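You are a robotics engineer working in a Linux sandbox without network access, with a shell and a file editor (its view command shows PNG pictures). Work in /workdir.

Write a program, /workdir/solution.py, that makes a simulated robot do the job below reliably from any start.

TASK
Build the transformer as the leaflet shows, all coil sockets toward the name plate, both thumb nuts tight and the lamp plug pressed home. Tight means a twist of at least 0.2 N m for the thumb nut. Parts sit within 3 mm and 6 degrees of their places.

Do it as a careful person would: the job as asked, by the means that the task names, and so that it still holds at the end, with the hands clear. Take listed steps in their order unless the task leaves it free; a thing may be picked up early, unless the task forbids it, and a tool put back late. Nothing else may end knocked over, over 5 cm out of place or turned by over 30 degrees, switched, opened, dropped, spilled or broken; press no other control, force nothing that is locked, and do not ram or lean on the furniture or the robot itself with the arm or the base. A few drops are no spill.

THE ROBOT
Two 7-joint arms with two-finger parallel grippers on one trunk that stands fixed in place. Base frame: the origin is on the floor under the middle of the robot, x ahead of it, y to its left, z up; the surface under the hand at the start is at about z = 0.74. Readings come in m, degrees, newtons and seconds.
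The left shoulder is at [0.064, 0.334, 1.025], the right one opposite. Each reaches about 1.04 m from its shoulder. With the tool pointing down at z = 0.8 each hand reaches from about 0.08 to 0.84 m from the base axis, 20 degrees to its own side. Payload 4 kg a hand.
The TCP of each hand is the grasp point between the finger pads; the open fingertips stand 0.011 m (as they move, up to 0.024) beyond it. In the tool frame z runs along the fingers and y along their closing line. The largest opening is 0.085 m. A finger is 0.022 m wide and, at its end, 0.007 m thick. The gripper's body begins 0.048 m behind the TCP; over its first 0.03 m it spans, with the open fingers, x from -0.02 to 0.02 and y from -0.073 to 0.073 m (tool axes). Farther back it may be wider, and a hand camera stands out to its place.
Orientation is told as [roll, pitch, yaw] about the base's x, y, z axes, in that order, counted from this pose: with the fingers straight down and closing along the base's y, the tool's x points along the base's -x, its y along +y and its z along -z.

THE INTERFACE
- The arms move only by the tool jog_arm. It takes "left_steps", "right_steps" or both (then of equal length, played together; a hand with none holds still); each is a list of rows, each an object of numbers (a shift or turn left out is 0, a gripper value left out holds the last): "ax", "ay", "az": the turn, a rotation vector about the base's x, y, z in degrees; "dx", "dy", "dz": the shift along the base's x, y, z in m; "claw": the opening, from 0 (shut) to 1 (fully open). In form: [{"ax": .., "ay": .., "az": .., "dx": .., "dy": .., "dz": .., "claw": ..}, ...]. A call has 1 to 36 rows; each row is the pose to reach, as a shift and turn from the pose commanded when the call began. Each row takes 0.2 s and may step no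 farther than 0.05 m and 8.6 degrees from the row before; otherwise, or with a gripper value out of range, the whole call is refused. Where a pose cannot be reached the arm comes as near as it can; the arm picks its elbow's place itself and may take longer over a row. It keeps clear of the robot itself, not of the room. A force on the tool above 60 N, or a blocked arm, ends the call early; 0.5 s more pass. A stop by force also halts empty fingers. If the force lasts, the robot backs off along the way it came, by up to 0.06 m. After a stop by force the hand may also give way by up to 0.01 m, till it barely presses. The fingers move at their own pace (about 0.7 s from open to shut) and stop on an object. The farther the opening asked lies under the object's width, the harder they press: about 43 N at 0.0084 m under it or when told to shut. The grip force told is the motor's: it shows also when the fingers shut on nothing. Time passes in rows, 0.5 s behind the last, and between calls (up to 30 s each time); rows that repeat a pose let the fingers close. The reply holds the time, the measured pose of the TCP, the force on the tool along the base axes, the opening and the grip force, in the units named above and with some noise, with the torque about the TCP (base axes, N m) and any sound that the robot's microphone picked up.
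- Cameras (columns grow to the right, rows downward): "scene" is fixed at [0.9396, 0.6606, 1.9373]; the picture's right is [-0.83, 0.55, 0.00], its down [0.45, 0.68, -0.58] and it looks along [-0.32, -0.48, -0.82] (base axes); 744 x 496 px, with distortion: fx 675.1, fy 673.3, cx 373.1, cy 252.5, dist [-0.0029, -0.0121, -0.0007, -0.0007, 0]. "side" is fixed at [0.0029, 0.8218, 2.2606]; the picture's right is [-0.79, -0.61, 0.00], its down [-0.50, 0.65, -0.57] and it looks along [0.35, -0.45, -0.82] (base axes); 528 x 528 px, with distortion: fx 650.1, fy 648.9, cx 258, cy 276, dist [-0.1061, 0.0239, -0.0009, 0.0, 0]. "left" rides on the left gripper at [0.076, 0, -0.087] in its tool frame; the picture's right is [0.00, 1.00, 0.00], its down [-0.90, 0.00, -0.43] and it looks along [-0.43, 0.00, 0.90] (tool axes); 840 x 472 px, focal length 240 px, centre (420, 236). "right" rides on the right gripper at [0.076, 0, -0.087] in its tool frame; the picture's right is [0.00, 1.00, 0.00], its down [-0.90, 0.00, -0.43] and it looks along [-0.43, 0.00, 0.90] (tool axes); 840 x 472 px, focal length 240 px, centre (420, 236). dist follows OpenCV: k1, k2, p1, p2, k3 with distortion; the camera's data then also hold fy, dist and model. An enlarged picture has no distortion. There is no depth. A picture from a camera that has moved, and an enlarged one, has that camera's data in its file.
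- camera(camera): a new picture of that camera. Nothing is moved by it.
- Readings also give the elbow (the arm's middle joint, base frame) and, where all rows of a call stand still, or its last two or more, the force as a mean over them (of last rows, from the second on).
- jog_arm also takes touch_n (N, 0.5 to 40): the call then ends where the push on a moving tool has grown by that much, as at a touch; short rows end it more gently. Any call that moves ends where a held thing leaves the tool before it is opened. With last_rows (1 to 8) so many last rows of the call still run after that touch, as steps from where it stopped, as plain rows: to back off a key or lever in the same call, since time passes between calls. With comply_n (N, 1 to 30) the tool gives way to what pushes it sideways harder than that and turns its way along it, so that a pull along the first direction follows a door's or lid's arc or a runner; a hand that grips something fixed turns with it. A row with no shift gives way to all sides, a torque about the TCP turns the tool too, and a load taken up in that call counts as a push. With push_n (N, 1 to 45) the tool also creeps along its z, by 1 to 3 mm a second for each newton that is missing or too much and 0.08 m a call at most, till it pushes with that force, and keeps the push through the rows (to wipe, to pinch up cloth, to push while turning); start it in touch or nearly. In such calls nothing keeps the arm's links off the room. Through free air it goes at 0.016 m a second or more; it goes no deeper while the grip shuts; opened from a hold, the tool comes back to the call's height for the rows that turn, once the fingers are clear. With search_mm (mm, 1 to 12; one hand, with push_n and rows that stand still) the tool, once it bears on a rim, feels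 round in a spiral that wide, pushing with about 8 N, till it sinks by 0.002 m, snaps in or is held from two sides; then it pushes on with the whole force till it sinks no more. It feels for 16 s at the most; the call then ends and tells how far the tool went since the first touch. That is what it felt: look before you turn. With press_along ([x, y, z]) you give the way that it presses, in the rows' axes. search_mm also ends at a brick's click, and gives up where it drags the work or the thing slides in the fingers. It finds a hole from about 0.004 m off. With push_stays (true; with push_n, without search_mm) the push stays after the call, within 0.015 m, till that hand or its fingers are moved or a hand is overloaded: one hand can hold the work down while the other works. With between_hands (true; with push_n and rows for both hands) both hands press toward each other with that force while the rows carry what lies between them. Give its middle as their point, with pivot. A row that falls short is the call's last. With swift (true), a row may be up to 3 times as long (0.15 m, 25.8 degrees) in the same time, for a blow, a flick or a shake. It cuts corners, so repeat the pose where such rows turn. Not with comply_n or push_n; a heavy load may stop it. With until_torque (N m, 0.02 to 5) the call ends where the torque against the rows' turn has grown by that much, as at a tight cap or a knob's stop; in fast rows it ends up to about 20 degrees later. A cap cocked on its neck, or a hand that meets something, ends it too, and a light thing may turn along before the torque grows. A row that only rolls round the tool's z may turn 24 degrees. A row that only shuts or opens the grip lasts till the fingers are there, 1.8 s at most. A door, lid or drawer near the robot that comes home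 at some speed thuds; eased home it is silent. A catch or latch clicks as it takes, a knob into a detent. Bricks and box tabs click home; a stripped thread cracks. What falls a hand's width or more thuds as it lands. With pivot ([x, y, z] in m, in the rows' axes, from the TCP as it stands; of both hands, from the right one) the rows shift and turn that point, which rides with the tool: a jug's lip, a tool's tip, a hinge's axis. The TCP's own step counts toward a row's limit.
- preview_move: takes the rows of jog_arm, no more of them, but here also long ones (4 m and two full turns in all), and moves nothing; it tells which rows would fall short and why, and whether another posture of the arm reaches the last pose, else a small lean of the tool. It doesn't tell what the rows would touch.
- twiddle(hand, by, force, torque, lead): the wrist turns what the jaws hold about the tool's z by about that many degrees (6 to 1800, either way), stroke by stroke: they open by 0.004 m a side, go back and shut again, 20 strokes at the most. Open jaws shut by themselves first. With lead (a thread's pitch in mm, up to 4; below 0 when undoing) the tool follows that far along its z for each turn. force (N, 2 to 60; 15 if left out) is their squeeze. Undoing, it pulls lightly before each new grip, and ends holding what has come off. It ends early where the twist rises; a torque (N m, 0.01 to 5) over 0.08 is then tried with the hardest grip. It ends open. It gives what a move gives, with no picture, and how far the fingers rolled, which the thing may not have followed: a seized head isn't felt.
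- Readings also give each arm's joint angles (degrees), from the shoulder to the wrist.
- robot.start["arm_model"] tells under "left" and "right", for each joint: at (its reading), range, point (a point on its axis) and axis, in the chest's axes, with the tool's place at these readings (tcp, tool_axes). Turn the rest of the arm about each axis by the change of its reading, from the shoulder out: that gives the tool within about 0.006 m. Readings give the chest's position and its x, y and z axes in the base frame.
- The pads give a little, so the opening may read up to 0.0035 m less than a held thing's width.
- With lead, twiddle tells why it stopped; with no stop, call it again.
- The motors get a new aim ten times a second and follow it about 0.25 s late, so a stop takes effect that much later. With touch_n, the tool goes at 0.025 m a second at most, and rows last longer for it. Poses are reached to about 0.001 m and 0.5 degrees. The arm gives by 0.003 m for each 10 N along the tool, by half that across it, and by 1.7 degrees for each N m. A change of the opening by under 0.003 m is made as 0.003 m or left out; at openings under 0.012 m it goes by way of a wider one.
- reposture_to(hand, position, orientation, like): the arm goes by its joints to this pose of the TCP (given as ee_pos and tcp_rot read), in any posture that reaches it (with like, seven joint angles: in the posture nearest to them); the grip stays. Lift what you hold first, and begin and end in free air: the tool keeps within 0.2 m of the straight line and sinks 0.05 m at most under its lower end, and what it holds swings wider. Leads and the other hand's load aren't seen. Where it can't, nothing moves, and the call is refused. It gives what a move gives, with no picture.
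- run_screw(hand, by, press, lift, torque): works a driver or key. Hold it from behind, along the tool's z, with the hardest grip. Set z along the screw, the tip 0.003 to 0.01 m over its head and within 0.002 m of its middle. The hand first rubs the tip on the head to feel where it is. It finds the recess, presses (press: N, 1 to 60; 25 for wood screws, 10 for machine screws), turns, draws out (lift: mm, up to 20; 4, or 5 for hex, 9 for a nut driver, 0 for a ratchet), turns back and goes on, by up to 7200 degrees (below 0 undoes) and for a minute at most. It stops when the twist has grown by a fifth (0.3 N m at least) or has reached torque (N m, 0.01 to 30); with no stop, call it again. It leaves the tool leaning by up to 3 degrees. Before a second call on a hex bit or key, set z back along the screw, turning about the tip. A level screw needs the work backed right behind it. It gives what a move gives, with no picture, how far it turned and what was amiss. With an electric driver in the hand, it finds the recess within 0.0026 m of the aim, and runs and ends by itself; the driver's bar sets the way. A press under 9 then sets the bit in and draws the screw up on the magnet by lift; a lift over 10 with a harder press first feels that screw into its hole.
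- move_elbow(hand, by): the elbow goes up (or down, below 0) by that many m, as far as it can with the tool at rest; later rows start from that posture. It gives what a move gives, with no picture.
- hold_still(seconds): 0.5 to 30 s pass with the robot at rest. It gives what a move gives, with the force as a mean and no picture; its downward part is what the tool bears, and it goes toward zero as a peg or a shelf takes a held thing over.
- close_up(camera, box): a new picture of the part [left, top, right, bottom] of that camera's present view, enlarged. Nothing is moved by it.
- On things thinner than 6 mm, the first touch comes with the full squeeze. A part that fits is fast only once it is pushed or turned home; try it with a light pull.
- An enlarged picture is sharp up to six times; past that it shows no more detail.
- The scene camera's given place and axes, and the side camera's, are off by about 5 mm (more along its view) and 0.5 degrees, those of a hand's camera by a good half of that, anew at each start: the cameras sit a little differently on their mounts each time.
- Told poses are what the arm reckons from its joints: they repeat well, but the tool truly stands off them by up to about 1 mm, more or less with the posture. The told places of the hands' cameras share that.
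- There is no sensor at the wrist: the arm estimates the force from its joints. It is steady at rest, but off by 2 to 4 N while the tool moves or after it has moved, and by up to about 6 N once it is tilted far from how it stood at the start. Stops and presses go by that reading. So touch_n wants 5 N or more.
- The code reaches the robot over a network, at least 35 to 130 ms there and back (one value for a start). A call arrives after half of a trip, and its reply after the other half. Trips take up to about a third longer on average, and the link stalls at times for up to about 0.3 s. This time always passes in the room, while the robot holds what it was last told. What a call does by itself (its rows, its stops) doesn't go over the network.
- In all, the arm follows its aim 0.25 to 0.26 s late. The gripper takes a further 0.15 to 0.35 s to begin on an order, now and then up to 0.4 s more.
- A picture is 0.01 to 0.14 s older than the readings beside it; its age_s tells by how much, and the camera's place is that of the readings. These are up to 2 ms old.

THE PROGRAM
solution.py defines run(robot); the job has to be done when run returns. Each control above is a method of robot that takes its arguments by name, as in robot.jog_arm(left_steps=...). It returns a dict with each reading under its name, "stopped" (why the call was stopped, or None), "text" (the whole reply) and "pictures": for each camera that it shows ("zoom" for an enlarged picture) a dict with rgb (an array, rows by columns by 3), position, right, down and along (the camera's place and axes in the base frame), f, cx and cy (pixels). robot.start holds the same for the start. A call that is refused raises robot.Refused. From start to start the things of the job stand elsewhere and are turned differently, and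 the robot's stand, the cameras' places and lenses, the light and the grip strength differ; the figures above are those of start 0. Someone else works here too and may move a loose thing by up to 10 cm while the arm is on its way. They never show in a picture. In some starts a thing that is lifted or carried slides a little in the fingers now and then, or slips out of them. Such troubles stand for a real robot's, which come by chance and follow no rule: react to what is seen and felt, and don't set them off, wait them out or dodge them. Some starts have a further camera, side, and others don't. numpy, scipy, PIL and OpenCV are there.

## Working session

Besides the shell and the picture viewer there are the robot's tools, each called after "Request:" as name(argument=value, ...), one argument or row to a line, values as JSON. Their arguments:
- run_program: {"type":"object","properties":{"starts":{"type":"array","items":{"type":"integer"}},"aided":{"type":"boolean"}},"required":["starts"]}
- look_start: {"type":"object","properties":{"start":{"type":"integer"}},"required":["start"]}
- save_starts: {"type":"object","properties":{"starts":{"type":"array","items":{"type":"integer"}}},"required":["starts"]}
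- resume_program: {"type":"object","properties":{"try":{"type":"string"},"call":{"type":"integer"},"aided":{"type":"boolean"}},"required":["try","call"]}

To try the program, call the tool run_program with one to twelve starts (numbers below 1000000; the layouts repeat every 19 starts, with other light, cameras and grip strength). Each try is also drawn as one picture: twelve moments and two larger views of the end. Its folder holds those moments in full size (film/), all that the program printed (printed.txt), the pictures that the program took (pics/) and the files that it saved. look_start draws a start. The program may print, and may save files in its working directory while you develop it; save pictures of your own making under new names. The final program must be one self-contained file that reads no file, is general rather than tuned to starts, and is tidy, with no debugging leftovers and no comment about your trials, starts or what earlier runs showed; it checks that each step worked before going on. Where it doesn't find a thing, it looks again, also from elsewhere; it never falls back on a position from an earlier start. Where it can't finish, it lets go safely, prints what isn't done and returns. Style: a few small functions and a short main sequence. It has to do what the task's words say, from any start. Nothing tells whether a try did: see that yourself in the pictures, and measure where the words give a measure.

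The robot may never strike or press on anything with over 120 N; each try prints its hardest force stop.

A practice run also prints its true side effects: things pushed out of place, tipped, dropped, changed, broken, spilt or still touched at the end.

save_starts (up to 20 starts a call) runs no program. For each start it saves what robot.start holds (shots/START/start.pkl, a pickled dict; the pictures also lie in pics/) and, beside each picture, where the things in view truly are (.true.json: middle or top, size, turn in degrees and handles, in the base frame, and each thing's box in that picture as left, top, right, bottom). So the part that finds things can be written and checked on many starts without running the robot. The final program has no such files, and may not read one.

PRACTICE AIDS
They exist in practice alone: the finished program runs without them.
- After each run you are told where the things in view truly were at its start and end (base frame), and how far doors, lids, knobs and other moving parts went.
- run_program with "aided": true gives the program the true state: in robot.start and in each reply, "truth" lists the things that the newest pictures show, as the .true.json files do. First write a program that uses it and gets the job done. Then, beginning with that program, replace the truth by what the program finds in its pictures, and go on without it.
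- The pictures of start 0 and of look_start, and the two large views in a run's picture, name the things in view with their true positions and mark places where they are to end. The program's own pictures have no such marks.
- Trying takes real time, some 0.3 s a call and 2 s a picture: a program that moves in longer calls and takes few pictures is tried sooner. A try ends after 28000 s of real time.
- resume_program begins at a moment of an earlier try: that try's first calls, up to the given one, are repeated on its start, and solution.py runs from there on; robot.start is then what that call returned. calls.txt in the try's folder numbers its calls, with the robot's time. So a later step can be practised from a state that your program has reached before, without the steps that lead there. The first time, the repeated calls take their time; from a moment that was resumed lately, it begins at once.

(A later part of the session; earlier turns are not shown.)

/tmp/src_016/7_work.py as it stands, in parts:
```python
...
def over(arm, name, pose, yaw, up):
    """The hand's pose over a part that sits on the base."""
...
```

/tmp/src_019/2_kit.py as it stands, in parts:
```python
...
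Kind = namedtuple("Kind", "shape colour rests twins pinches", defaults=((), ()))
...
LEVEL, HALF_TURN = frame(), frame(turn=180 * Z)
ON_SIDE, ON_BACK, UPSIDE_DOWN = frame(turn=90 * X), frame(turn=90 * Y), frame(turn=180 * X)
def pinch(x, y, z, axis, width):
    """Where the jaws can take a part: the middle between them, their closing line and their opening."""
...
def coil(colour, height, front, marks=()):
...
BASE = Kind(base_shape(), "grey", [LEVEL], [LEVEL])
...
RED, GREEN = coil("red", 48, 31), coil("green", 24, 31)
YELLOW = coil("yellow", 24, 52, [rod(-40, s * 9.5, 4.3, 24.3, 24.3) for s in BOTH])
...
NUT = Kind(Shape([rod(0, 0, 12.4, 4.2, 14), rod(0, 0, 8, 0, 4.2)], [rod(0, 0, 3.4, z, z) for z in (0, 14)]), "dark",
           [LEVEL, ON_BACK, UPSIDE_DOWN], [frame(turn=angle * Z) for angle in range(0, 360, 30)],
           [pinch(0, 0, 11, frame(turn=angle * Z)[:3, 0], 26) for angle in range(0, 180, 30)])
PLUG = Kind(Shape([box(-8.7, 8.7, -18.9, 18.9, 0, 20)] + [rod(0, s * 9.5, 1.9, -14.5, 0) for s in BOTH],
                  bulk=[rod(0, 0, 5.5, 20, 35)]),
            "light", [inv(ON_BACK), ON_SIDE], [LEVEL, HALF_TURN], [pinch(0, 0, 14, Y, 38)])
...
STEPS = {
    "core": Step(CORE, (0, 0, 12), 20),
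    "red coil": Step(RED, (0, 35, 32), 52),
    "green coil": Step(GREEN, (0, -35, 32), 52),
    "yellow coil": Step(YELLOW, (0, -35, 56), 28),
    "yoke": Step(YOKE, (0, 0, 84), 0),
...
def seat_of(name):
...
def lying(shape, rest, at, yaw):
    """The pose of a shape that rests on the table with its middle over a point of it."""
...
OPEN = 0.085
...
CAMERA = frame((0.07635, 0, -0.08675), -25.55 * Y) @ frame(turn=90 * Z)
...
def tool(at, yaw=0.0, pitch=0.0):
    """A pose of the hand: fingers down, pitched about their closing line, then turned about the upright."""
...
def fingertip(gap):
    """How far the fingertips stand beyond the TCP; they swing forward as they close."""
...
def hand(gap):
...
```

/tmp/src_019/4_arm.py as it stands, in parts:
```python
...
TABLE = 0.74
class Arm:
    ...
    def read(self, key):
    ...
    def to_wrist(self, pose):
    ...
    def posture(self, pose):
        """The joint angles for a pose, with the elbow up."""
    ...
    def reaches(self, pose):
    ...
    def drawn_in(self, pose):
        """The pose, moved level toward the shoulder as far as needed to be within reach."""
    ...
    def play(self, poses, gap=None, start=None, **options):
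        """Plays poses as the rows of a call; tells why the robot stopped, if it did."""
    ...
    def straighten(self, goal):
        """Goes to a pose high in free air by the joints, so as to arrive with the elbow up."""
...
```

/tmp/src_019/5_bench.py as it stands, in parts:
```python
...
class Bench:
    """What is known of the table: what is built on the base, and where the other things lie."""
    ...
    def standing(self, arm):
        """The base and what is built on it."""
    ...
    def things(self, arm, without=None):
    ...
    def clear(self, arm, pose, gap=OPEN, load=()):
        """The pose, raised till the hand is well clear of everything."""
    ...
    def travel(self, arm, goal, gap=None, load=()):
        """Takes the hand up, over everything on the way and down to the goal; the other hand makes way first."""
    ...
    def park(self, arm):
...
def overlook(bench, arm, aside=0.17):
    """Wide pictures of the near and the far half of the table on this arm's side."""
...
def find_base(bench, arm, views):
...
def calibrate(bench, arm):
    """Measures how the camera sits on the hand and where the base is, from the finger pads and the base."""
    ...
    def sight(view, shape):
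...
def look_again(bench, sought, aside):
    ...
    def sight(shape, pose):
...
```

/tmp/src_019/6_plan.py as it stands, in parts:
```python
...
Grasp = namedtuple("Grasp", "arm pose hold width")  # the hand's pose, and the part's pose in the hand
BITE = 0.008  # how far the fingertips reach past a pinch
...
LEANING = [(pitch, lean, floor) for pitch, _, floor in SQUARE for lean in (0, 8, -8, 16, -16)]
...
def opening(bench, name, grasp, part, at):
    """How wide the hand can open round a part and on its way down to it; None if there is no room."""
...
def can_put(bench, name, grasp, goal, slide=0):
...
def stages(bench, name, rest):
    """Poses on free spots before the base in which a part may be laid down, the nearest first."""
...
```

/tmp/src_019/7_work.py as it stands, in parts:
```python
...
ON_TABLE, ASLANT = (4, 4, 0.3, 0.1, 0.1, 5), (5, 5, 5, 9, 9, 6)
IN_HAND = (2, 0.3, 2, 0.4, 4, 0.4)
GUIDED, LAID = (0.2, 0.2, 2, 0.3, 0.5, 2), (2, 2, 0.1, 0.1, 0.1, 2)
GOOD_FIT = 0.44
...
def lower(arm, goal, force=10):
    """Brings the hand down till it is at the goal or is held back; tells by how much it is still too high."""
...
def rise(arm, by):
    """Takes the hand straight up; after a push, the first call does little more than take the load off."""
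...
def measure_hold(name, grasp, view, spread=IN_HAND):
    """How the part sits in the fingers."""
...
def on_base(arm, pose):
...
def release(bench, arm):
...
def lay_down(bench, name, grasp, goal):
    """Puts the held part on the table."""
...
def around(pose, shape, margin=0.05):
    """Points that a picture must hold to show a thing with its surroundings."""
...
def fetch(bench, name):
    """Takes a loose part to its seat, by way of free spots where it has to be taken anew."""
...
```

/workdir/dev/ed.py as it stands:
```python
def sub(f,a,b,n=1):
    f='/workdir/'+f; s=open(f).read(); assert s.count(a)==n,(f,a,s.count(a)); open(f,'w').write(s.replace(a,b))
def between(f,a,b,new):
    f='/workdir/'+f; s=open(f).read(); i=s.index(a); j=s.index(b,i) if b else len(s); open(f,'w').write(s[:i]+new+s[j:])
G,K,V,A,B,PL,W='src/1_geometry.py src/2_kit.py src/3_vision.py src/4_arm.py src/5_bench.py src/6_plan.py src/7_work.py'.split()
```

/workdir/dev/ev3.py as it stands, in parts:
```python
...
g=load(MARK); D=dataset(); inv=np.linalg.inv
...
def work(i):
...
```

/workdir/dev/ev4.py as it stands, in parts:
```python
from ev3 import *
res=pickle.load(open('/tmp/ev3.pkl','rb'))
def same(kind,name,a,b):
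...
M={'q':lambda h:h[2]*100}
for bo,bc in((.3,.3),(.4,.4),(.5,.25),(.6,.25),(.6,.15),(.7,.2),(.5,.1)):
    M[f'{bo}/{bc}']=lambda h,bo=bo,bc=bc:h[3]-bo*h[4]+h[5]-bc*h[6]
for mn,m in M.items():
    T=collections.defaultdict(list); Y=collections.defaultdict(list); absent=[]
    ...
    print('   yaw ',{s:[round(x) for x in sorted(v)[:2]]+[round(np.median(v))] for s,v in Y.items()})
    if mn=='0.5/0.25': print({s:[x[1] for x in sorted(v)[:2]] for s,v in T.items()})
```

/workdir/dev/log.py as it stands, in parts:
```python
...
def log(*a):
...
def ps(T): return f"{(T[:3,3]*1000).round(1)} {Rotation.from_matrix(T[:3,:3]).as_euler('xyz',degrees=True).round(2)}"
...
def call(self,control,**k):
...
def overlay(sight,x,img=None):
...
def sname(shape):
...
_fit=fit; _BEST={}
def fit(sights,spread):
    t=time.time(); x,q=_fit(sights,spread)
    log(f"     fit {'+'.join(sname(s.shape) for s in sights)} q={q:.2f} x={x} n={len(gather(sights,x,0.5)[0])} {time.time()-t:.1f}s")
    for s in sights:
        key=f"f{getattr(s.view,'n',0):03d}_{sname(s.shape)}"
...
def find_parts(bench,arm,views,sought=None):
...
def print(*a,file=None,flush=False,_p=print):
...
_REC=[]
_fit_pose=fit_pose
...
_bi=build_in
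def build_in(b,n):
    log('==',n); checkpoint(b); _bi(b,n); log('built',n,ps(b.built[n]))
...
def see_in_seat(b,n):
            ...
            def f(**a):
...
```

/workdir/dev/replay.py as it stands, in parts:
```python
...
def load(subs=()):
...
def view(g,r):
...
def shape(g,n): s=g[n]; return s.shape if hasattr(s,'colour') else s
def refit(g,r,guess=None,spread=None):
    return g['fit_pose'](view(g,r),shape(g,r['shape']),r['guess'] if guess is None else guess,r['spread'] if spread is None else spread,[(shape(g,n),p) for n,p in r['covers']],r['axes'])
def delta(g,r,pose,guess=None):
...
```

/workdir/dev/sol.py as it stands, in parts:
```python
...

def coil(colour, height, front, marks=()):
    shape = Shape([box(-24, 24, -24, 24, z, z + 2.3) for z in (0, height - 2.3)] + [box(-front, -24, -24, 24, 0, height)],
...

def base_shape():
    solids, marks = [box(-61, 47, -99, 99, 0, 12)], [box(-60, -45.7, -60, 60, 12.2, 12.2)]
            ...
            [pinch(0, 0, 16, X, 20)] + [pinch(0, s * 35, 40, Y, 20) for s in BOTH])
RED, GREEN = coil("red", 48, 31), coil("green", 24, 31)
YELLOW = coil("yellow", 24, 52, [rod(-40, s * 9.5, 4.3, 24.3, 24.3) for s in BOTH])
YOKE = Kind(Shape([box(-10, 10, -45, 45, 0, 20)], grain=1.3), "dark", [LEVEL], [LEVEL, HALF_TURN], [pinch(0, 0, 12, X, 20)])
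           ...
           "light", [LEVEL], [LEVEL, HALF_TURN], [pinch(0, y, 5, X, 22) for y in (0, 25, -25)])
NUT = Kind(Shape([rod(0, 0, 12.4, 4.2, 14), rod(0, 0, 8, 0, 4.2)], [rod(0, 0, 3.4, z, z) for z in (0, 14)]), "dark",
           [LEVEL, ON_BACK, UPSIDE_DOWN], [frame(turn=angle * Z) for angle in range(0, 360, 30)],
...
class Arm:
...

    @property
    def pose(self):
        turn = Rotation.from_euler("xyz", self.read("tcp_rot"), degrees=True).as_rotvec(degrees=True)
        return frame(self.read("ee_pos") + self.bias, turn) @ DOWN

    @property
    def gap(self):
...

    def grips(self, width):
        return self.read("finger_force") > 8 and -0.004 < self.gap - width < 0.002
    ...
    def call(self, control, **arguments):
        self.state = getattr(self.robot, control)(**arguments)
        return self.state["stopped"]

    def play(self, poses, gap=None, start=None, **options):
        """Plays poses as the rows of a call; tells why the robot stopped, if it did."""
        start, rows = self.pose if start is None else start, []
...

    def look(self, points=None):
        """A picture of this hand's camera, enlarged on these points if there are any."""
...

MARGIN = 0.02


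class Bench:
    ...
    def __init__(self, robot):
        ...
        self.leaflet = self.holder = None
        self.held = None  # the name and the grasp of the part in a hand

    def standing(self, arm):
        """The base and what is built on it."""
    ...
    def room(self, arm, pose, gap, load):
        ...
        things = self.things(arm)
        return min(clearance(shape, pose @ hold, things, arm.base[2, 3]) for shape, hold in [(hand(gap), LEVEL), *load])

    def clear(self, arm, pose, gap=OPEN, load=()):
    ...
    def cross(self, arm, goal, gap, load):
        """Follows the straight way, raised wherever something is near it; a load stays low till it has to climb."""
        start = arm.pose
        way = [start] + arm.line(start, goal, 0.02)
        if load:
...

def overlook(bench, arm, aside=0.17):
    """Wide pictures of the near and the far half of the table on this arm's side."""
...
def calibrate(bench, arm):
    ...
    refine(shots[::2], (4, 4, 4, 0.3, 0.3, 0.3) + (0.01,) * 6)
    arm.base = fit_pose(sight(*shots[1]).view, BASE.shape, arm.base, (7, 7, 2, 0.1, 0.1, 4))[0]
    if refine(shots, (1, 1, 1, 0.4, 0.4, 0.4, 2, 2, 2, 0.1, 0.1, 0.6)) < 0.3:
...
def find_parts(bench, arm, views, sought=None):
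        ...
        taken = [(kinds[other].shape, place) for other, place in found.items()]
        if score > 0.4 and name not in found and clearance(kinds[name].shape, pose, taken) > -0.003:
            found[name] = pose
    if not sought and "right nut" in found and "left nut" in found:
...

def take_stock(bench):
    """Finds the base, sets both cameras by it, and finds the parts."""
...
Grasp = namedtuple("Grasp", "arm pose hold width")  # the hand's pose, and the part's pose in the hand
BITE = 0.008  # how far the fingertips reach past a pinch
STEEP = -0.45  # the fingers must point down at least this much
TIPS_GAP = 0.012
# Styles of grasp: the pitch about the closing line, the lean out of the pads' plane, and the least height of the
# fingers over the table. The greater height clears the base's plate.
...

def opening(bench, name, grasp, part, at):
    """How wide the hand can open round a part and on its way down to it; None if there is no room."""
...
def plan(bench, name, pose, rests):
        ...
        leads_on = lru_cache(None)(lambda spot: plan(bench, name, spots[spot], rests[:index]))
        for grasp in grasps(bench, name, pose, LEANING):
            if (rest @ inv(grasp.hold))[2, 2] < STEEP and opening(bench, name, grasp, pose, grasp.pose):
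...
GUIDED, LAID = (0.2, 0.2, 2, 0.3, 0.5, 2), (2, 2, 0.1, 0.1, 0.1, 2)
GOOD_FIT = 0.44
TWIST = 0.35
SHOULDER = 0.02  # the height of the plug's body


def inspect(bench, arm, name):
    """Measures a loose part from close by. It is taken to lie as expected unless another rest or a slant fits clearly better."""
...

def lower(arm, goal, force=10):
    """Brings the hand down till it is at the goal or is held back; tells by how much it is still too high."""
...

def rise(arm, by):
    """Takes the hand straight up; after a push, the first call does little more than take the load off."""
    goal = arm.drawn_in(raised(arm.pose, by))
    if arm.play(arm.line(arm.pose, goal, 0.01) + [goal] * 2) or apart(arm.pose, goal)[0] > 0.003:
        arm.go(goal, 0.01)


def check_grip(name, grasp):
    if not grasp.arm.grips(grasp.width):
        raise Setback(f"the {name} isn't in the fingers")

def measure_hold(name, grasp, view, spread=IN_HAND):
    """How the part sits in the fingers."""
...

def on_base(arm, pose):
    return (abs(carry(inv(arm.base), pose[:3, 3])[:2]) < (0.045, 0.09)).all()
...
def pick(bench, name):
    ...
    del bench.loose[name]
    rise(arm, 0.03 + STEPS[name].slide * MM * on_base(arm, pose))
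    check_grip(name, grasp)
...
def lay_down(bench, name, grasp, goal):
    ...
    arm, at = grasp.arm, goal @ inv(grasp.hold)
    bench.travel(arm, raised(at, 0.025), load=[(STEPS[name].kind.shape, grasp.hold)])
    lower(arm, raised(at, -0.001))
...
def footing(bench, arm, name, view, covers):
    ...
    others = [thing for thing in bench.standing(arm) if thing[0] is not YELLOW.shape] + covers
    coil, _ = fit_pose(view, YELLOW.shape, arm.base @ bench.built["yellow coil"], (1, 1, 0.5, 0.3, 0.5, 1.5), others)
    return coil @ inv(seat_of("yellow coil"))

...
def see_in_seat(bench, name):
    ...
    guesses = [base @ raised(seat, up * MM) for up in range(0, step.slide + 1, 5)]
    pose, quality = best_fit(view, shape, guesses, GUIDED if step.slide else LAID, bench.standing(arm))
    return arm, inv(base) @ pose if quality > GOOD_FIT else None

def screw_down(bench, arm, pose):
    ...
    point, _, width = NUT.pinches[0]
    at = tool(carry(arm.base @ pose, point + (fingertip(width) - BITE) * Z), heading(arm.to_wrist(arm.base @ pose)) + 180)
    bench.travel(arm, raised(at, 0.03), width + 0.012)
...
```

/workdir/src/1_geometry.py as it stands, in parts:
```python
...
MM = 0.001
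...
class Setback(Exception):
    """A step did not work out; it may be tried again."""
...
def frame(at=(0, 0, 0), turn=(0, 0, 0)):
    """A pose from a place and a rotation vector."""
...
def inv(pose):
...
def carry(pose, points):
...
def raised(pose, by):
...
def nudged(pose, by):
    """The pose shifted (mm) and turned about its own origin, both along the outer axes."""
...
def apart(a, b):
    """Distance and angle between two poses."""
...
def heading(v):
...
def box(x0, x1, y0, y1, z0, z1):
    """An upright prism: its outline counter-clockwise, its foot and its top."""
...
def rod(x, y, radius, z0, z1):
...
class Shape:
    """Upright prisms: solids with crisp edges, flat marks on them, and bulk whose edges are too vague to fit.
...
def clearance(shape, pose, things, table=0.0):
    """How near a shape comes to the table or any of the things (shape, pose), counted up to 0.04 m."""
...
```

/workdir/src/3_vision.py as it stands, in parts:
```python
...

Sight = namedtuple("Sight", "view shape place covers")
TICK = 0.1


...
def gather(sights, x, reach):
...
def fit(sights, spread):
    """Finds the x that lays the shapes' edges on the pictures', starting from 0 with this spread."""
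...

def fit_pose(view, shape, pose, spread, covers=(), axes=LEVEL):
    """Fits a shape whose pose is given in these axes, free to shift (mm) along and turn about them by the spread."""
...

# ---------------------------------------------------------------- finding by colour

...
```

View /tmp/m.png

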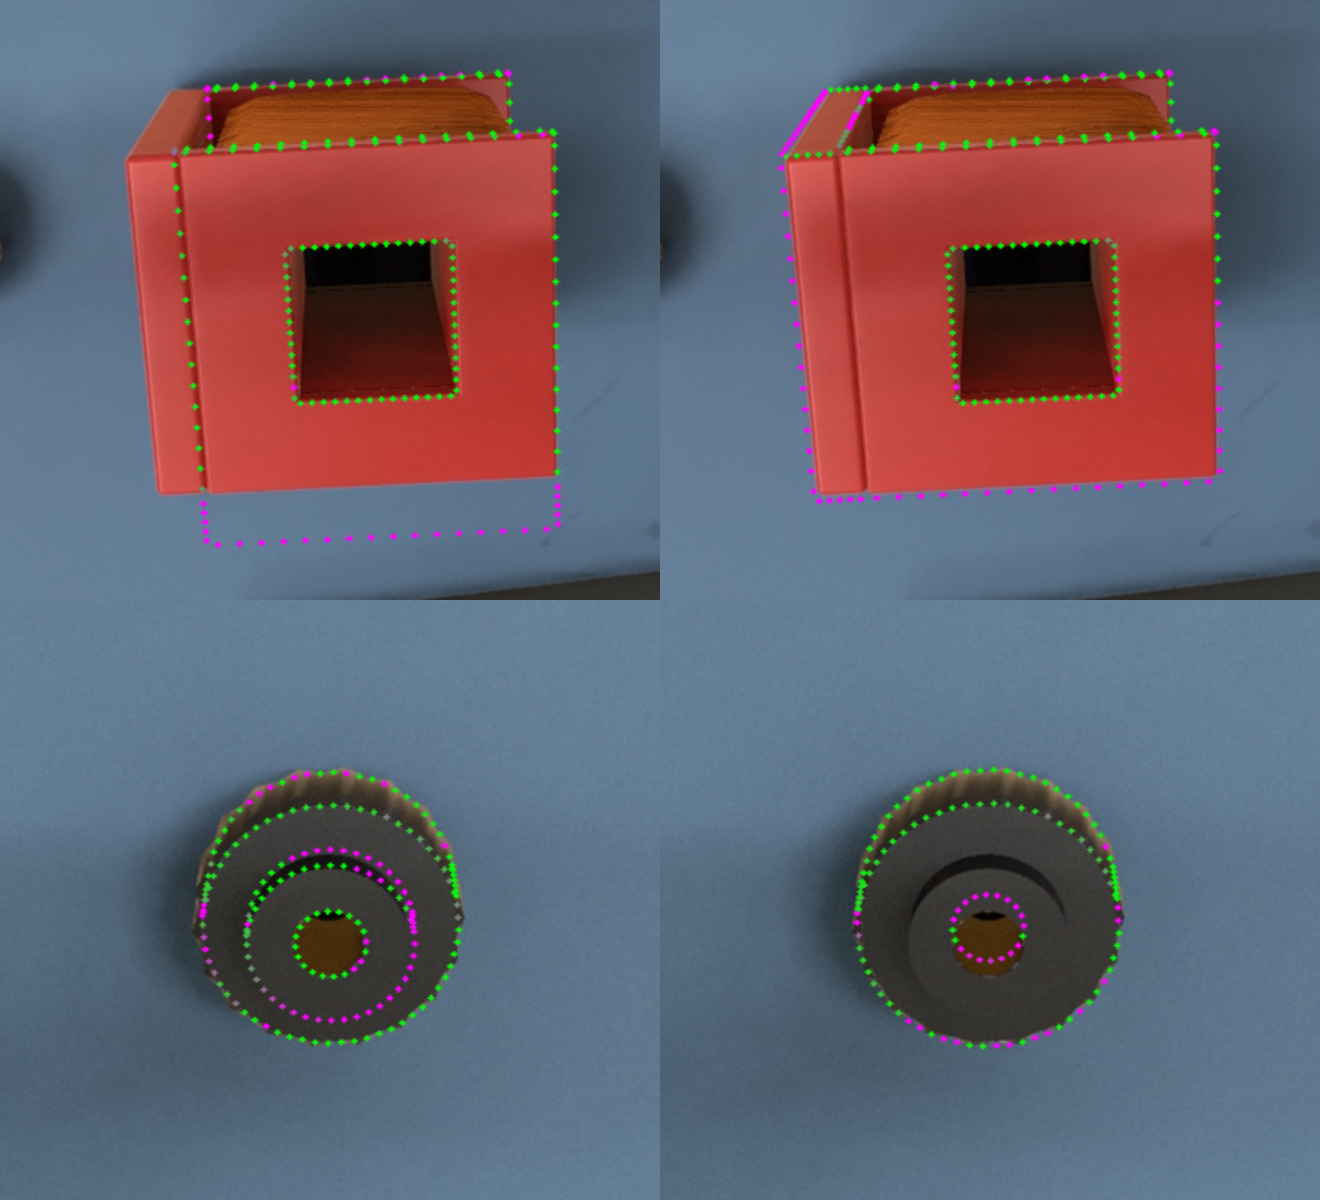

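```bash
cd /workdir/dev && python3 - <<'E'
from ed import *
sub(K,"rod(0, 0, 8, 0, 4.2)","rod(0, 0, 7.5, 0, 4.2)")
E
cat > ev6.py <<'E'
from ev3 import *
res=pickle.load(open('/tmp/ev3.pkl','rb'))
def work2(i):
    name,r,t=D[i]; kind=g[r['shape']]; sh=kind.shape; v=view(g,r); cov=[(shape(g,n),p) for n,p in r['covers']]; out=[]
    for h in (work(i) if 'nut' in name else res[i]):
        p=h[1]; s,rid,o=g['trace'](g['Sight'](v,sh,lambda x:g['nudged'](p,x),[v.fingers,*cov]),np.zeros(6),1.5)
        out.append((h[0],p,h[2],rid.astype(np.float16),o))
    return out
if __name__=='__main__':
    with Pool(2) as P: pickle.dump(P.map(work2,range(len(D)),8),open('/tmp/ev6.pkl','wb'))
E
time python3 ev6.py
python3 - <<'E'
s=open('ev4.py').read().replace('/tmp/ev3.pkl','/tmp/ev6.pkl')
a=s.index("for bo,bc in"); b=s.index("for mn,m in")
s=s[:a]+'''for w in(6,8,11):
  for bo,bc in((.4,.4),(.5,.3),(.6,.3)):
    M[f'w{w} {bo}/{bc}']=lambda h,bo=bo,bc=bc,w=w:float((h[3][:,15-w:16+w].max(1,initial=0).astype(float)-np.where(h[4],bo,bc)).sum())
'''+s[b:].replace("'0.5/0.25'","'w8 0.5/0.3'")
open('ev4.py','w').write(s)
E
python3 ev4.py | sed "s/'//g"
```

```text
q absent max 23
   all  {CORE: [11, 20, 45, 58], RED: [-15, -6, -5, 11], GREEN: [1, 3, 4, 11], YELLOW: [-1, 0, 0, 1], YOKE: [59, 64, 64, 78], BAR: [66, 67, 71, 82], NUT: [4, 7, 31, 43], PLUG: [6, 6, 9, 31]}
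   yaw  {CORE: [11, 20, 64], RED: [-15, -6, 11], GREEN: [1, 3, 11], YELLOW: [26, 31, 39], YOKE: [59, 64, 78], BAR: [66, 67, 82], NUT: [65, 70, 78], PLUG: [6, 10, 31]}
w6 0.4/0.4 absent max -19
   all  {CORE: [33, 59, 161, 203], RED: [10, 27, 28, 39], GREEN: [28, 30, 30, 34], YELLOW: [15, 16, 21, 23], YOKE: [69, 71, 73, 83], BAR: [69, 85, 86, 101], NUT: [27, 28, 34, 50], PLUG: [19, 28, 31, 47]}
   yaw  {CORE: [33, 59, 257], RED: [10, 27, 39], GREEN: [28, 30, 35], YELLOW: [83, 85, 111], YOKE: [69, 71, 83], BAR: [69, 85, 101], NUT: [50, 52, 60], PLUG: [19, 28, 51]}
w6 0.5/0.3 absent max -26
   all  {CORE: [33, 59, 155, 198], RED: [11, 27, 28, 39], GREEN: [29, 31, 31, 35], YELLOW: [15, 16, 17, 23], YOKE: [68, 71, 73, 83], BAR: [69, 80, 82, 100], NUT: [25, 25, 36, 52], PLUG: [20, 26, 30, 48]}
   yaw  {CORE: [33, 59, 244], RED: [16, 33, 45], GREEN: [34, 36, 41], YELLOW: [81, 85, 111], YOKE: [68, 71, 83], BAR: [69, 80, 100], NUT: [45, 47, 55], PLUG: [20, 28, 53]}
w6 0.6/0.3 absent max -34
   all  {CORE: [32, 57, 150, 192], RED: [10, 27, 28, 39], GREEN: [28, 29, 30, 34], YELLOW: [12, 12, 12, 21], YOKE: [68, 71, 73, 83], BAR: [71, 76, 79, 101], NUT: [20, 21, 41, 56], PLUG: [22, 24, 27, 50]}
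   yaw  {CORE: [32, 57, 240], RED: [18, 36, 47], GREEN: [36, 38, 42], YELLOW: [79, 85, 111], YOKE: [68, 71, 83], BAR: [71, 76, 101], NUT: [37, 39, 47], PLUG: [22, 27, 55]}
w8 0.4/0.4 absent max -16
   all  {CORE: [30, 54, 174, 205], RED: [33, 34, 35, 38], GREEN: [28, 29, 31, 35], YELLOW: [15, 15, 21, 23], YOKE: [69, 71, 73, 84], BAR: [71, 85, 86, 103], NUT: [25, 27, 29, 42], PLUG: [26, 33, 34, 44]}
   yaw  {CORE: [30, 54, 260], RED: [33, 34, 38], GREEN: [28, 29, 35], YELLOW: [75, 82, 102], YOKE: [69, 71, 84], BAR: [71, 85, 103], NUT: [56, 57, 62], PLUG: [26, 33, 54]}
w8 0.5/0.3 absent max -23
   all  {CORE: [31, 54, 169, 200], RED: [34, 35, 36, 39], GREEN: [28, 30, 32, 36], YELLOW: [15, 15, 16, 23], YOKE: [69, 71, 73, 84], BAR: [71, 80, 82, 102], NUT: [25, 27, 28, 45], PLUG: [27, 31, 36, 45]}
   yaw  {CORE: [31, 54, 247], RED: [40, 41, 45], GREEN: [34, 35, 41], YELLOW: [72, 79, 101], YOKE: [69, 71, 84], BAR: [71, 80, 102], NUT: [51, 52, 58], PLUG: [27, 31, 54]}
{CORE: [(019_start19, 72), (019_start19, 87)], RED: [(019_start26, 54), (019_start24, 54)], GREEN: [(019_start37, 79), (019_start24, 74)], YELLOW: [(019_start26, 149), (019_start26, 165)], YOKE: [(019_start34, 108), (019_start26, 241)], BAR: [(019_start21, 134), (019_start37, 130)], NUT: [(019_start34, 171), (019_start34, 178)], PLUG: [(017_start14, 196), (017_start9, 181)]}
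w8 0.6/0.3 absent max -32
   all  {CORE: [29, 52, 164, 195], RED: [33, 35, 35, 38], GREEN: [27, 28, 31, 35], YELLOW: [11, 12, 12, 20], YOKE: [69, 71, 73, 84], BAR: [73, 76, 79, 103], NUT: [20, 22, 32, 48], PLUG: [29, 30, 31, 50]}
   yaw  {CORE: [29, 52, 242], RED: [40, 42, 47], GREEN: [35, 37, 43], YELLOW: [70, 77, 101], YOKE: [69, 71, 84], BAR: [73, 76, 103], NUT: [42, 44, 49], PLUG: [29, 30, 56]}
w11 0.4/0.4 absent max -15
   all  {CORE: [29, 53, 170, 207], RED: [34, 35, 35, 39], GREEN: [31, 32, 33, 36], YELLOW: [15, 16, 21, 23], YOKE: [66, 70, 72, 84], BAR: [70, 85, 86, 103], NUT: [20, 24, 26, 35], PLUG: [23, 33, 37, 46]}
   yaw  {CORE: [29, 53, 263], RED: [34, 35, 39], GREEN: [32, 32, 36], YELLOW: [69, 75, 97], YOKE: [66, 70, 84], BAR: [70, 85, 103], NUT: [58, 59, 63], PLUG: [23, 33, 53]}
w11 0.5/0.3 absent max -22
   all  {CORE: [29, 54, 164, 202], RED: [35, 36, 36, 40], GREEN: [32, 33, 33, 37], YELLOW: [15, 16, 17, 23], YOKE: [66, 70, 72, 84], BAR: [70, 80, 81, 103], NUT: [22, 23, 23, 37], PLUG: [24, 35, 37, 44]}
   yaw  {CORE: [29, 54, 250], RED: [40, 42, 45], GREEN: [38, 38, 42], YELLOW: [66, 72, 96], YOKE: [66, 70, 84], BAR: [70, 80, 103], NUT: [53, 54, 59], PLUG: [24, 37, 53]}
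w11 0.6/0.3 absent max -30
   all  {CORE: [33, 52, 159, 196], RED: [34, 35, 35, 39], GREEN: [31, 32, 32, 36], YELLOW: [12, 12, 12, 21], YOKE: [66, 70, 72, 84], BAR: [72, 76, 79, 104], NUT: [17, 19, 28, 41], PLUG: [26, 33, 34, 47]}
   yaw  {CORE: [33, 52, 245], RED: [41, 42, 48], GREEN: [40, 41, 44], YELLOW: [65, 71, 96], YOKE: [66, 70, 84], BAR: [72, 76, 104], NUT: [45, 46, 50], PLUG: [26, 36, 55]}
real	1m4.241s
user	2m0.460s
sys	0m1.718s
```

```bash
cd /workdir/dev && cp /tmp/src_019/1_geometry.py /tmp/src_019/3_vision.py ../src/ && cat > e2.py <<'E'
from ed import *
# ---- kit
between(K,"def coil(","def base_shape",'''def coil(colour, height, front, label, sockets=()):
    marks = [box(-10.75, 10.75, -10.75, 10.75, z, z) for z in (0, height)]
    marks += [(np.array([(-front, -20.2), (-front, 20.2)]) * MM, *np.array(label) * MM), *sockets]
    shape = Shape([box(-24, 24, -24, 24, z, z + 2.3) for z in (0, height - 2.3)] + [box(-front, -24, -24, 24, 0, height)],
                  marks, [box(-24, 21, -21, 21, 2.3, height - 2.3)])
    pinches = [pinch(12 - front / 2, 0, height / 2, X, 24 + front), pinch(-38 if sockets else 0, 0, height / 2, Y, 48)]
    return Kind(shape, colour, [LEVEL, ON_SIDE, inv(ON_SIDE), ON_BACK, inv(ON_BACK), UPSIDE_DOWN], [LEVEL], pinches)


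''')
sub(K,'RED, GREEN = coil("red", 48, 31), coil("green", 24, 31)','RED, GREEN = coil("red", 48, 31, (14.2, 21.5)), coil("green", 24, 31, (14.2, 21.5))')
sub(K,'coil("yellow", 24, 52, [rod','coil("yellow", 24, 52, (7.3, 16.7), [rod')
# ---- vision
sub(V,'''Sight = namedtuple("Sight", "view shape place covers")
''','''Sight = namedtuple("Sight", "view shape place covers")
Fit = namedtuple("Fit", "pose quality evidence")
''')
between(V,"def fit_pose(","# ---------------------------------------------------------------- finding by colour",'''def fit_pose(views, shape, pose, spread, covers=(), axes=LEVEL):
    """Fits a shape whose pose is given in these axes, free to shift (mm) along and turn about them by the spread.

    Each edge point that lies near an edge of a picture adds to the evidence, and each other one takes from it.
    """
    def moved(x):
        return nudged(pose @ frame(shape.middle), x) @ frame(-shape.middle)

    sights = [Sight(view, shape, lambda x: axes @ moved(x), [view.fingers, *covers]) for view in views]
    x, quality = fit(sights, spread)
    return Fit(moved(x), quality, (gather(sights, x, 0.9)[1].max(1) - 0.4).sum())


def best_fit(views, shape, guesses, spread, covers=(), axes=LEVEL):
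    return max((fit_pose(views, shape, guess, spread, covers, axes) for guess in guesses), key=lambda found: found.evidence)


''')
# ---- arm
sub(A,'''    def grips(self, width):''','''    @property
    def twisted(self):
        """Whether the joints have drifted far from the posture with the elbow up."""
        return abs(self.read("joint angles") - self.posture(self.pose)).max() > 60

    def grips(self, width):''')
sub(A,'''        self.state = getattr(self.robot, control)(**arguments)
''','''        try:
            self.state = getattr(self.robot, control)(**arguments)
        except self.robot.Refused as refusal:
            raise Setback(f"the {self.name} arm refused: {refusal}") from refusal
''')
sub(A,'''    def look(self, points=None):''','''    def untwist(self):
        """Takes the hand up and into the open, as far as it goes in this posture, and straightens the arm there."""
        self.call("move_elbow", hand=self.name, by=0.3)
        middle = tool((0.48, 0.2 * self.side, TABLE + 0.35), 180)
        for share in (Z, 1):
            self.play(self.line(self.pose, frame((middle - self.pose)[:3, 3] * share) @ self.pose))
        if self.pose[2, 3] > TABLE + 0.2:
            self.straighten(middle)

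    def look(self, points=None):''')
# ---- bench
sub(B,"MARGIN = 0.02\n","MARGIN = 0.02\nSLIDE = 0.01  # a load is given this much more room below it, as it may slide in the fingers\n")
sub(B,'''        self.held = None  # the name and the grasp of the part in a hand
''','''        self.held = None  # the name and the grasp of the part in a hand
        self.blanks = []  # a part's name and a point where a close look didn't find it
''')
sub(B,'''        return min(clearance(shape, pose @ hold, things, arm.base[2, 3]) for shape, hold in [(hand(gap), LEVEL), *load])
''','''        bodies = [(hand(gap), pose)] + [(shape, raised(pose @ hold, -SLIDE)) for shape, hold in load]
        return min(clearance(shape, at, things, arm.base[2, 3]) for shape, at in bodies)
''')
sub(B,'''        start = arm.pose
        way = [start]''','''        if arm.twisted and not load:
            arm.untwist()
        start = arm.pose
        way = [start]''')
sub(B,"arm.base = fit_pose(sight(*shots[1]).view, BASE.shape, arm.base, (7, 7, 2, 0.1, 0.1, 4))[0]","arm.base = fit_pose([sight(*shots[1]).view], BASE.shape, arm.base, (7, 7, 2, 0.1, 0.1, 4)).pose")
sub(B,'''        if score > 0.4 and name not in found and clearance(kinds[name].shape, pose, taken) > -0.003:
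''','''        blank = any(other == name and apart(pose, place)[0] < 0.02 for other, place in bench.blanks)
        if score > 0.4 and name not in found and not blank and clearance(kinds[name].shape, raised(pose, -0.004), taken) > -0.003:
''')
sub(B,"# a part's name and a point where","# a part's name and a pose at which")
# ---- plan
sub(PL,'''BITE = 0.008  # how far the fingertips reach past a pinch
''','''BITE = 0.008  # how far the fingertips reach past a pinch, as a rule
''')
between(PL,"# Styles of grasp","def opening(",'''# Styles of grasp: the pitch about the closing line, the lean out of the pads' plane, the bite, and the least
# height of the fingers over the table. The greater height clears the base's plate.
SQUARE = [(pitch, 0, BITE, 0.002) for pitch in (0, 10, -10, 20, -20, 30, -30, 45, -45, 60, -60)] + [(0, 0, BITE, 0.0135)]
AWKWARD = [(pitch, lean, bite, floor) for pitch, _, _, floor in SQUARE
           for lean, bite in ((0, BITE), (0, BITE / 2), (8, BITE), (-8, BITE), (16, BITE), (-16, BITE))]


def grasps(bench, name, pose, styles):
    """The ways within reach to take a part that lies at this pose, the plainest first."""
    kind, found = STEPS[name].kind, []
    top = carry(pose, kind.shape.skin)[:, 2].max()
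    for arm, (point, axis, width), turn in product(bench.arms, kind.pinches, (90, -90)):
        line, table = pose[:3, :3] @ axis, arm.base[2, 3]
        for pitch, lean, bite, floor in styles if abs(line[2]) < 0.3 else ():
            square, leant = (tool(carry(pose, point), heading(line) + turn, pitch) @ frame(turn=angle * X)
                             @ frame((bite - fingertip(width)) * Z) for angle in (0, lean))
            lift = max(0, floor - clearance(hand(width), leant, [], table))
            at = raised(leant, lift)
            if lift < floor + 0.006 and top > table + floor + 0.003 and arm.reaches(at) and arm.reaches(raised(at, 0.04)):
                way, angle = apart(arm.pose, at)
                second = point is not kind.pinches[0][0] and kind is not NUT
                cost = abs(pitch) / 20 + abs(lean) / 4 + (bite < BITE) + floor * 100 + second + way + angle / 500
                found.append((cost, Grasp(arm, at, inv(raised(square, lift)) @ pose, width)))
    return [grasp for _, grasp in sorted(found, key=lambda entry: entry[0])]


''')
sub(PL,"grasps(bench, name, pose, LEANING)","grasps(bench, name, pose, AWKWARD)")
# ---- work
between(W,"def inspect(","def lower(",'''def close_look(arm, shape, pose):
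    return arm.look(carry(pose, shape.middle + 1.3 * (shape.skin - shape.middle)))


def inspect(bench, arm, name):
    """Measures a loose part from close by; wide pictures may have taken one of its sides for another."""
    shape, pose = STEPS[name].kind.shape, bench.loose[name]
    guesses = [nudged(pose @ frame(shape.middle), np.r_[0 * Z, turn * Z]) @ frame(-shape.middle) for turn in QUARTERS]
    found = best_fit([close_look(arm, shape, pose)], shape, guesses, ON_TABLE, bench.things(arm, name))
    if found.quality < GOOD_FIT:
        raise Setback(f"the {name} isn't where it was")
    bench.loose[name] = found.pose


def walk_round(bench, name):
    """Looks at a part from four sides to see how it lies, as it may have fallen over; forgets it if it isn't there."""
    kind, pose, views = STEPS[name].kind, bench.loose[name], []
    middle, foot = carry(pose, kind.shape.middle), carry(pose, kind.shape.skin)[:, 2].min()
    arm = min(bench.arms, key=lambda arm: np.linalg.norm(middle - arm.shoulder))
    for turn in QUARTERS:
        spot = tool(middle + 0.08 * Z, heading(middle - arm.shoulder) + 45 + turn) @ frame(0.04 * X)
        bench.travel(arm, bench.clear(arm, spot), OPEN)
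        views.append(arm.look(around(pose, kind.shape, 0.04)))
    yaw = heading(min(pose[:3, :3].T, key=lambda axis: abs(axis[2])))
    guesses = [lying(kind.shape, rest, (*middle[:2], foot), yaw + turn) for rest in kind.rests for turn in QUARTERS]
    level, aslant = (best_fit(views, kind.shape, guesses, spread, bench.things(arm, name)) for spread in (ON_TABLE, ASLANT))
    found = aslant if aslant.evidence > 1.15 * level.evidence else level
    if found.evidence > 0:
        bench.loose[name] = found.pose
    else:
        bench.blanks.append((name, bench.loose.pop(name)))


''')
sub(W,"GOOD_FIT = 0.44\n","GOOD_FIT = 0.44\nQUARTERS = (0, 90, 180, 270)\n")
between(W,"def rise(","def check_grip",'''def rise(arm, by):
    """Takes the hand straight up; after a push, the first call does little more than take the load off."""
    goal = arm.drawn_in(raised(arm.pose, by))
    for _ in range(2):
        if apart(arm.pose, goal)[0] > 0.003:
            arm.play(arm.line(arm.pose, goal, 0.01) + [goal] * 2)


''')
between(W,"def measure_hold(","def on_base",'''def measure_hold(name, grasp, view):
    """How the part sits in the fingers; it may have slid down between them."""
    guesses = [frame(-slid * view.hand[2, :3] * [1, 0, 1]) @ grasp.hold for slid in np.arange(0, 0.025, 0.005)]
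    found = best_fit([view], STEPS[name].kind.shape, guesses, IN_HAND, axes=view.hand)
    if found.quality < GOOD_FIT:
        raise Setback(f"the {name} isn't seen in the fingers")
    return grasp._replace(hold=found.pose)


''')
sub(W,"rise(arm, 0.03 + STEPS[name].slide * MM * on_base(arm, pose))","rise(arm, 0.035 + STEPS[name].slide * MM * on_base(arm, pose))")
sub(W,"bench.travel(arm, raised(at, 0.025), load=","bench.travel(arm, raised(at, 0.033), load=")
sub(W,'''    coil, _ = fit_pose(view, YELLOW.shape, arm.base @ bench.built["yellow coil"], (1, 1, 0.5, 0.3, 0.5, 1.5), others)
    return coil @ inv(seat_of("yellow coil"))''','''    found = fit_pose([view], YELLOW.shape, arm.base @ bench.built["yellow coil"], (1, 1, 0.5, 0.3, 0.5, 1.5), others)
    return found.pose @ inv(seat_of("yellow coil"))''')
sub(W,'''    pose, quality = best_fit(view, shape, guesses, GUIDED if step.slide else LAID, bench.standing(arm))
    return arm, inv(base) @ pose if quality > GOOD_FIT else None''','''    found = best_fit([view], shape, guesses, GUIDED if step.slide else LAID, bench.standing(arm))
    return arm, inv(base) @ found.pose if found.quality > GOOD_FIT else None''')
sub(W,"heading(arm.to_wrist(arm.base @ pose)) + 180)","heading(arm.to_wrist(arm.base @ pose)) + 240)")
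between(W,"def build_in(",None,'''def sits_right(name, pose):
    off = inv(seat_of(name)) @ pose
    return np.linalg.norm(off[:2, 3]) < 0.002 and abs(off[2, 3]) < 0.003 and apart(LEVEL, off)[1] < 4


def build_in(bench, name):
    """Brings a part to its seat, fastens it if it is a nut or the plug, and checks by eye that it sits right."""
    for _ in range(3):
        if name in bench.loose:
            fetch(bench, name)
        arm, pose = see_in_seat(bench, name)
        if pose is not None and STEPS[name].proud:
            (press_home if STEPS[name].kind is PLUG else screw_down)(bench, arm, pose)
            arm, pose = see_in_seat(bench, name)
        if pose is None:
            raise Setback(f"the {name} isn't seen in its place")
        if sits_right(name, pose):
            bench.built[name] = pose
            return
        if not STEPS[name].proud:
            bench.loose[name] = arm.base @ pose
    raise Setback(f"the {name} doesn't sit right")


def free_hands(bench):
    """Lays down what a hand still holds, turning it as little as possible, and takes the hands up from where they are."""
    if bench.held and bench.held[1].arm.grips(bench.held[1].width):
        name, grasp = bench.held
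        spots = [spot for rest in STEPS[name].kind.rests for spot in stages(bench, name, rest) if can_put(bench, name, grasp, spot)]
        if not spots:
            raise Setback(f"there is no free spot for the {name}")
        lay_down(bench, name, grasp, min(spots, key=lambda spot: apart(spot, grasp.arm.pose @ grasp.hold)[1]))
    for arm in bench.arms:
        if not arm.parked:
            release(bench, arm)


def recover(bench, name, aside):
    """Frees the hands and looks the table over. A part that isn't found there is then sought in its seat."""
    free_hands(bench)
    look_again(bench, name, aside)
    if name in bench.loose:
        walk_round(bench, name)


def persist(bench, name):
    """Builds a part in, beginning anew after a setback."""
    for aside in (None,) + 2 * VIEWPOINTS:
        try:
            if aside:
                recover(bench, name, aside)
            return build_in(bench, name)
        except Setback as setback:
            print(f"{name}: {setback}")
    raise Setback(f"the {name} can't be built in")


def withdraw(bench):
    """Empties the hands and takes them out of the way."""
    for _ in range(3):
        try:
            if bench.held:
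                free_hands(bench)
            for arm in bench.arms:
                bench.park(arm)
            return
        except Setback as setback:
            print(setback)


def run(robot):
    bench = Bench(robot)
    try:
        take_stock(bench)
        for name in STEPS:
            persist(bench, name)
    except Setback as setback:
        print(f"{setback}; not done:", ", ".join(name for name in STEPS if name not in bench.built))
    withdraw(bench)
''')
sub(B,"MARGIN = 0.02\n","VIEWPOINTS = (0.17, 0.06, 0.28)  # how far to its side a hand stands to look the table over\nMARGIN = 0.02\n")
sub(B,"def overlook(bench, arm, aside=0.17):","def overlook(bench, arm, aside):")
between(B,"def take_stock(",None,'''def get_bearings(bench, arm):
    """Finds the base and sets the arm's camera by it; gives the wide pictures that showed it."""
    for aside in VIEWPOINTS:
        try:
            views = overlook(bench, arm, aside)
            find_base(bench, arm, views)
            calibrate(bench, arm)
        except Setback as setback:
            print(setback)
            arm.mount = CAMERA
            continue
        for view in views:
            view.pose = view.hand @ arm.mount
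        return views
    raise Setback("the base can't be found")


def take_stock(bench):
    """Finds the base and the parts, looking from elsewhere while some are missing."""
    for arm in bench.arms:
        arm.straighten(arm.home)
    find_parts(bench, bench.arms[-1], [view for arm in bench.arms for view in get_bearings(bench, arm)])
    for aside in VIEWPOINTS[1:]:
        if len(bench.loose) < len(STEPS):
            look_again(bench, None, aside)
''')
E
python3 e2.py && python3 - <<'E'
from ed import *
L='dev/log.py'
between(L,"def fit_pose(view,","_look2=",'''def fit_pose(views,shape,pose,spread,covers=(),axes=LEVEL):
    r=_fit_pose(views,shape,pose,spread,covers,axes); view=views[0]
    _REC.append(dict(n=view.n,f=view.f,centre=view.centre,hand=view.hand,pose=view.pose,gap=view.gap,shape=sname(shape),guess=pose,spread=spread,covers=[(sname(s),p) for s,p in covers],axes=axes,result=tuple(r),
        more=[dict(n=v.n,f=v.f,centre=v.centre,hand=v.hand,pose=v.pose,gap=v.gap) for v in views[1:]]))
    _ALL.append(r); return r
_ALL=[]; _best_fit=best_fit; _QUIET=[0]
def best_fit(views,shape,guesses,spread,covers=(),axes=LEVEL):
    _ALL.clear(); _QUIET[0]=1; t=time.time()
    try: r=_best_fit(views,shape,guesses,spread,covers,axes)
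    finally: _QUIET[0]=0
    other=max([f.evidence for f in _ALL if apart(f.pose,r.pose)[1]>20 or apart(f.pose,r.pose)[0]>.003],default=-999)
    k=[i for i,f in enumerate(_ALL) if f is r][0]
    log(f"     best {sname(shape)} of {len(guesses)} #{k} q={r.quality:.2f} e={r.evidence:.0f}/{other:.0f} {ps(r.pose)} d={(carry(r.pose,shape.middle)-carry(guesses[0],shape.middle))*1000} {time.time()-t:.1f}s")
    for v in views: cv2.imwrite(f"f{v.n:03d}_{sname(shape)}.jpg",overlay(Sight(v,shape,lambda x:axes@r.pose,[v.fingers,*covers]),0),[1,90])
    pickle.dump(_REC,open('fits.pkl','wb')); return r
''')
sub(L,"t=time.time(); x,q=_fit(sights,spread)\n","t=time.time(); x,q=_fit(sights,spread)\n    if _QUIET[0]: return x,q\n")
sub('dev/replay.py',"return g['fit_pose'](view(g,r),","return g['fit_pose']([view(g,r)],")
E
./build.sh log; cat pl.py
```

```text
import pickle,sys,glob,time,re
sys.path.insert(0,'/workdir/dev')
from sol import *
from truth import layout
np.set_printoptions(precision=0,suppress=True,linewidth=200)
class R: pass
TN={'horseshoe core':'core','iron yoke':'yoke'}
def make(s):
    r=R(); r.start=dict(pickle.load(open(f'/workdir/shots/{s}/start.pkl','rb'))); b=Bench(r); L=layout(s)
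    lf=[t for t in L if 'transformer leaflet' in t['name']]; res=[t for t in L if t['name']=='blue resistor']; h=[t for t in L if t['name']=='lamp holder']
    KN={1:(.635,.04),2:(.585,-.11),9:(.635,-.01),15:(.585,-.01),16:(.585,-.06)}
    c=KN[s] if s in KN else np.array(h[0]['centre'])+(-.055,.28,0) if h else np.array(res[0]['centre'])+(.098,-.617,0)
    for a in b.arms:
        a.base=frame((c[0],c[1],.74)); r.start[a.name+'_ee_pos']=a.home[:3,3]; r.start[a.name+'_tcp_rot']=[0,0,180]
    b.holder=frame((c[0]+.055,c[1]-.28,.74))
    LF={0:(850,-68,1),1:(843,118,-5),2:(792,-165,2),3:(774,-185,8),4:(850,50,-1),5:(781,-60,0),6:(792,-167,2),7:(790,100,-4),8:(849,-60,1),12:(857,140,-3),14:(840,130,9)}
    if s in LF: b.leaflet=frame((LF[s][0]*MM,LF[s][1]*MM,.74),LF[s][2]*Z)@frame(turn=90*X)
    if lf: b.leaflet=frame((*lf[0]['centre'][:2],.74),(lf[0]['yaw']+90)*Z)@frame((-.097,0,0),90*X)
    nuts=sorted([t for t in L if t['name']=='thumb nut' and abs(t['centre'][1])<.5],key=lambda t:t['centre'][1])
    for t in L:
        n=TN.get(t['name'],t['name'])
        if n=='thumb nut': n='right nut' if t is nuts[0] else 'left nut'
        if n in STEPS: k=STEPS[n].kind; b.loose[n]=lying(k.shape,k.rests[0],np.array([*t['centre'][:2],.74]),t['yaw']+90)
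    return b
def P(b,n):
    r=plan(b,n,b.loose[n],STEPS[n].kind.rests)
    if not r: a,at,sh=plan_drag(b,n); print('drag',a.name,at[:3,3]*1000,heading(at[:,1])-90,at[2,2]*100,sh*1000); b.loose[n]=frame(sh)@b.loose[n]; return P(b,n)
    return r
def desc(g,goal):
    at=goal@inv(g.hold); f=lambda T:f"{heading(T[:,1])-90:.0f}/{np.degrees(np.arccos(-T[2,2].clip(-1,1))):.0f}"
    return f"{g.arm.name[0]}{g.width*1000:.0f}:{f(g.pose)}>{f(at)}"
if __name__=='__main__':
  for s in range(19):
    b=make(s); out=[]; t=time.time()
    for n in STEPS:
        if n not in b.loose: out.append(n+' unseen'); b.built[n]=seat_of(n); continue
        try:
            g,goal=P(b,n); d=desc(g,goal)
            if apart(goal,g.arm.base@seat_of(n))[0]>.005:
                b.loose[n]=goal; g,goal=P(b,n); d='*'+d+'+'+desc(g,goal)
        except Setback as e: d='FAIL'
        out.append(n[:3]+' '+d); del b.loose[n]; b.built[n]=seat_of(n)
    print(s,'leaf' if b.leaflet is not None else '',' '.join(out),f'{time.time()-t:.1f}s')
```

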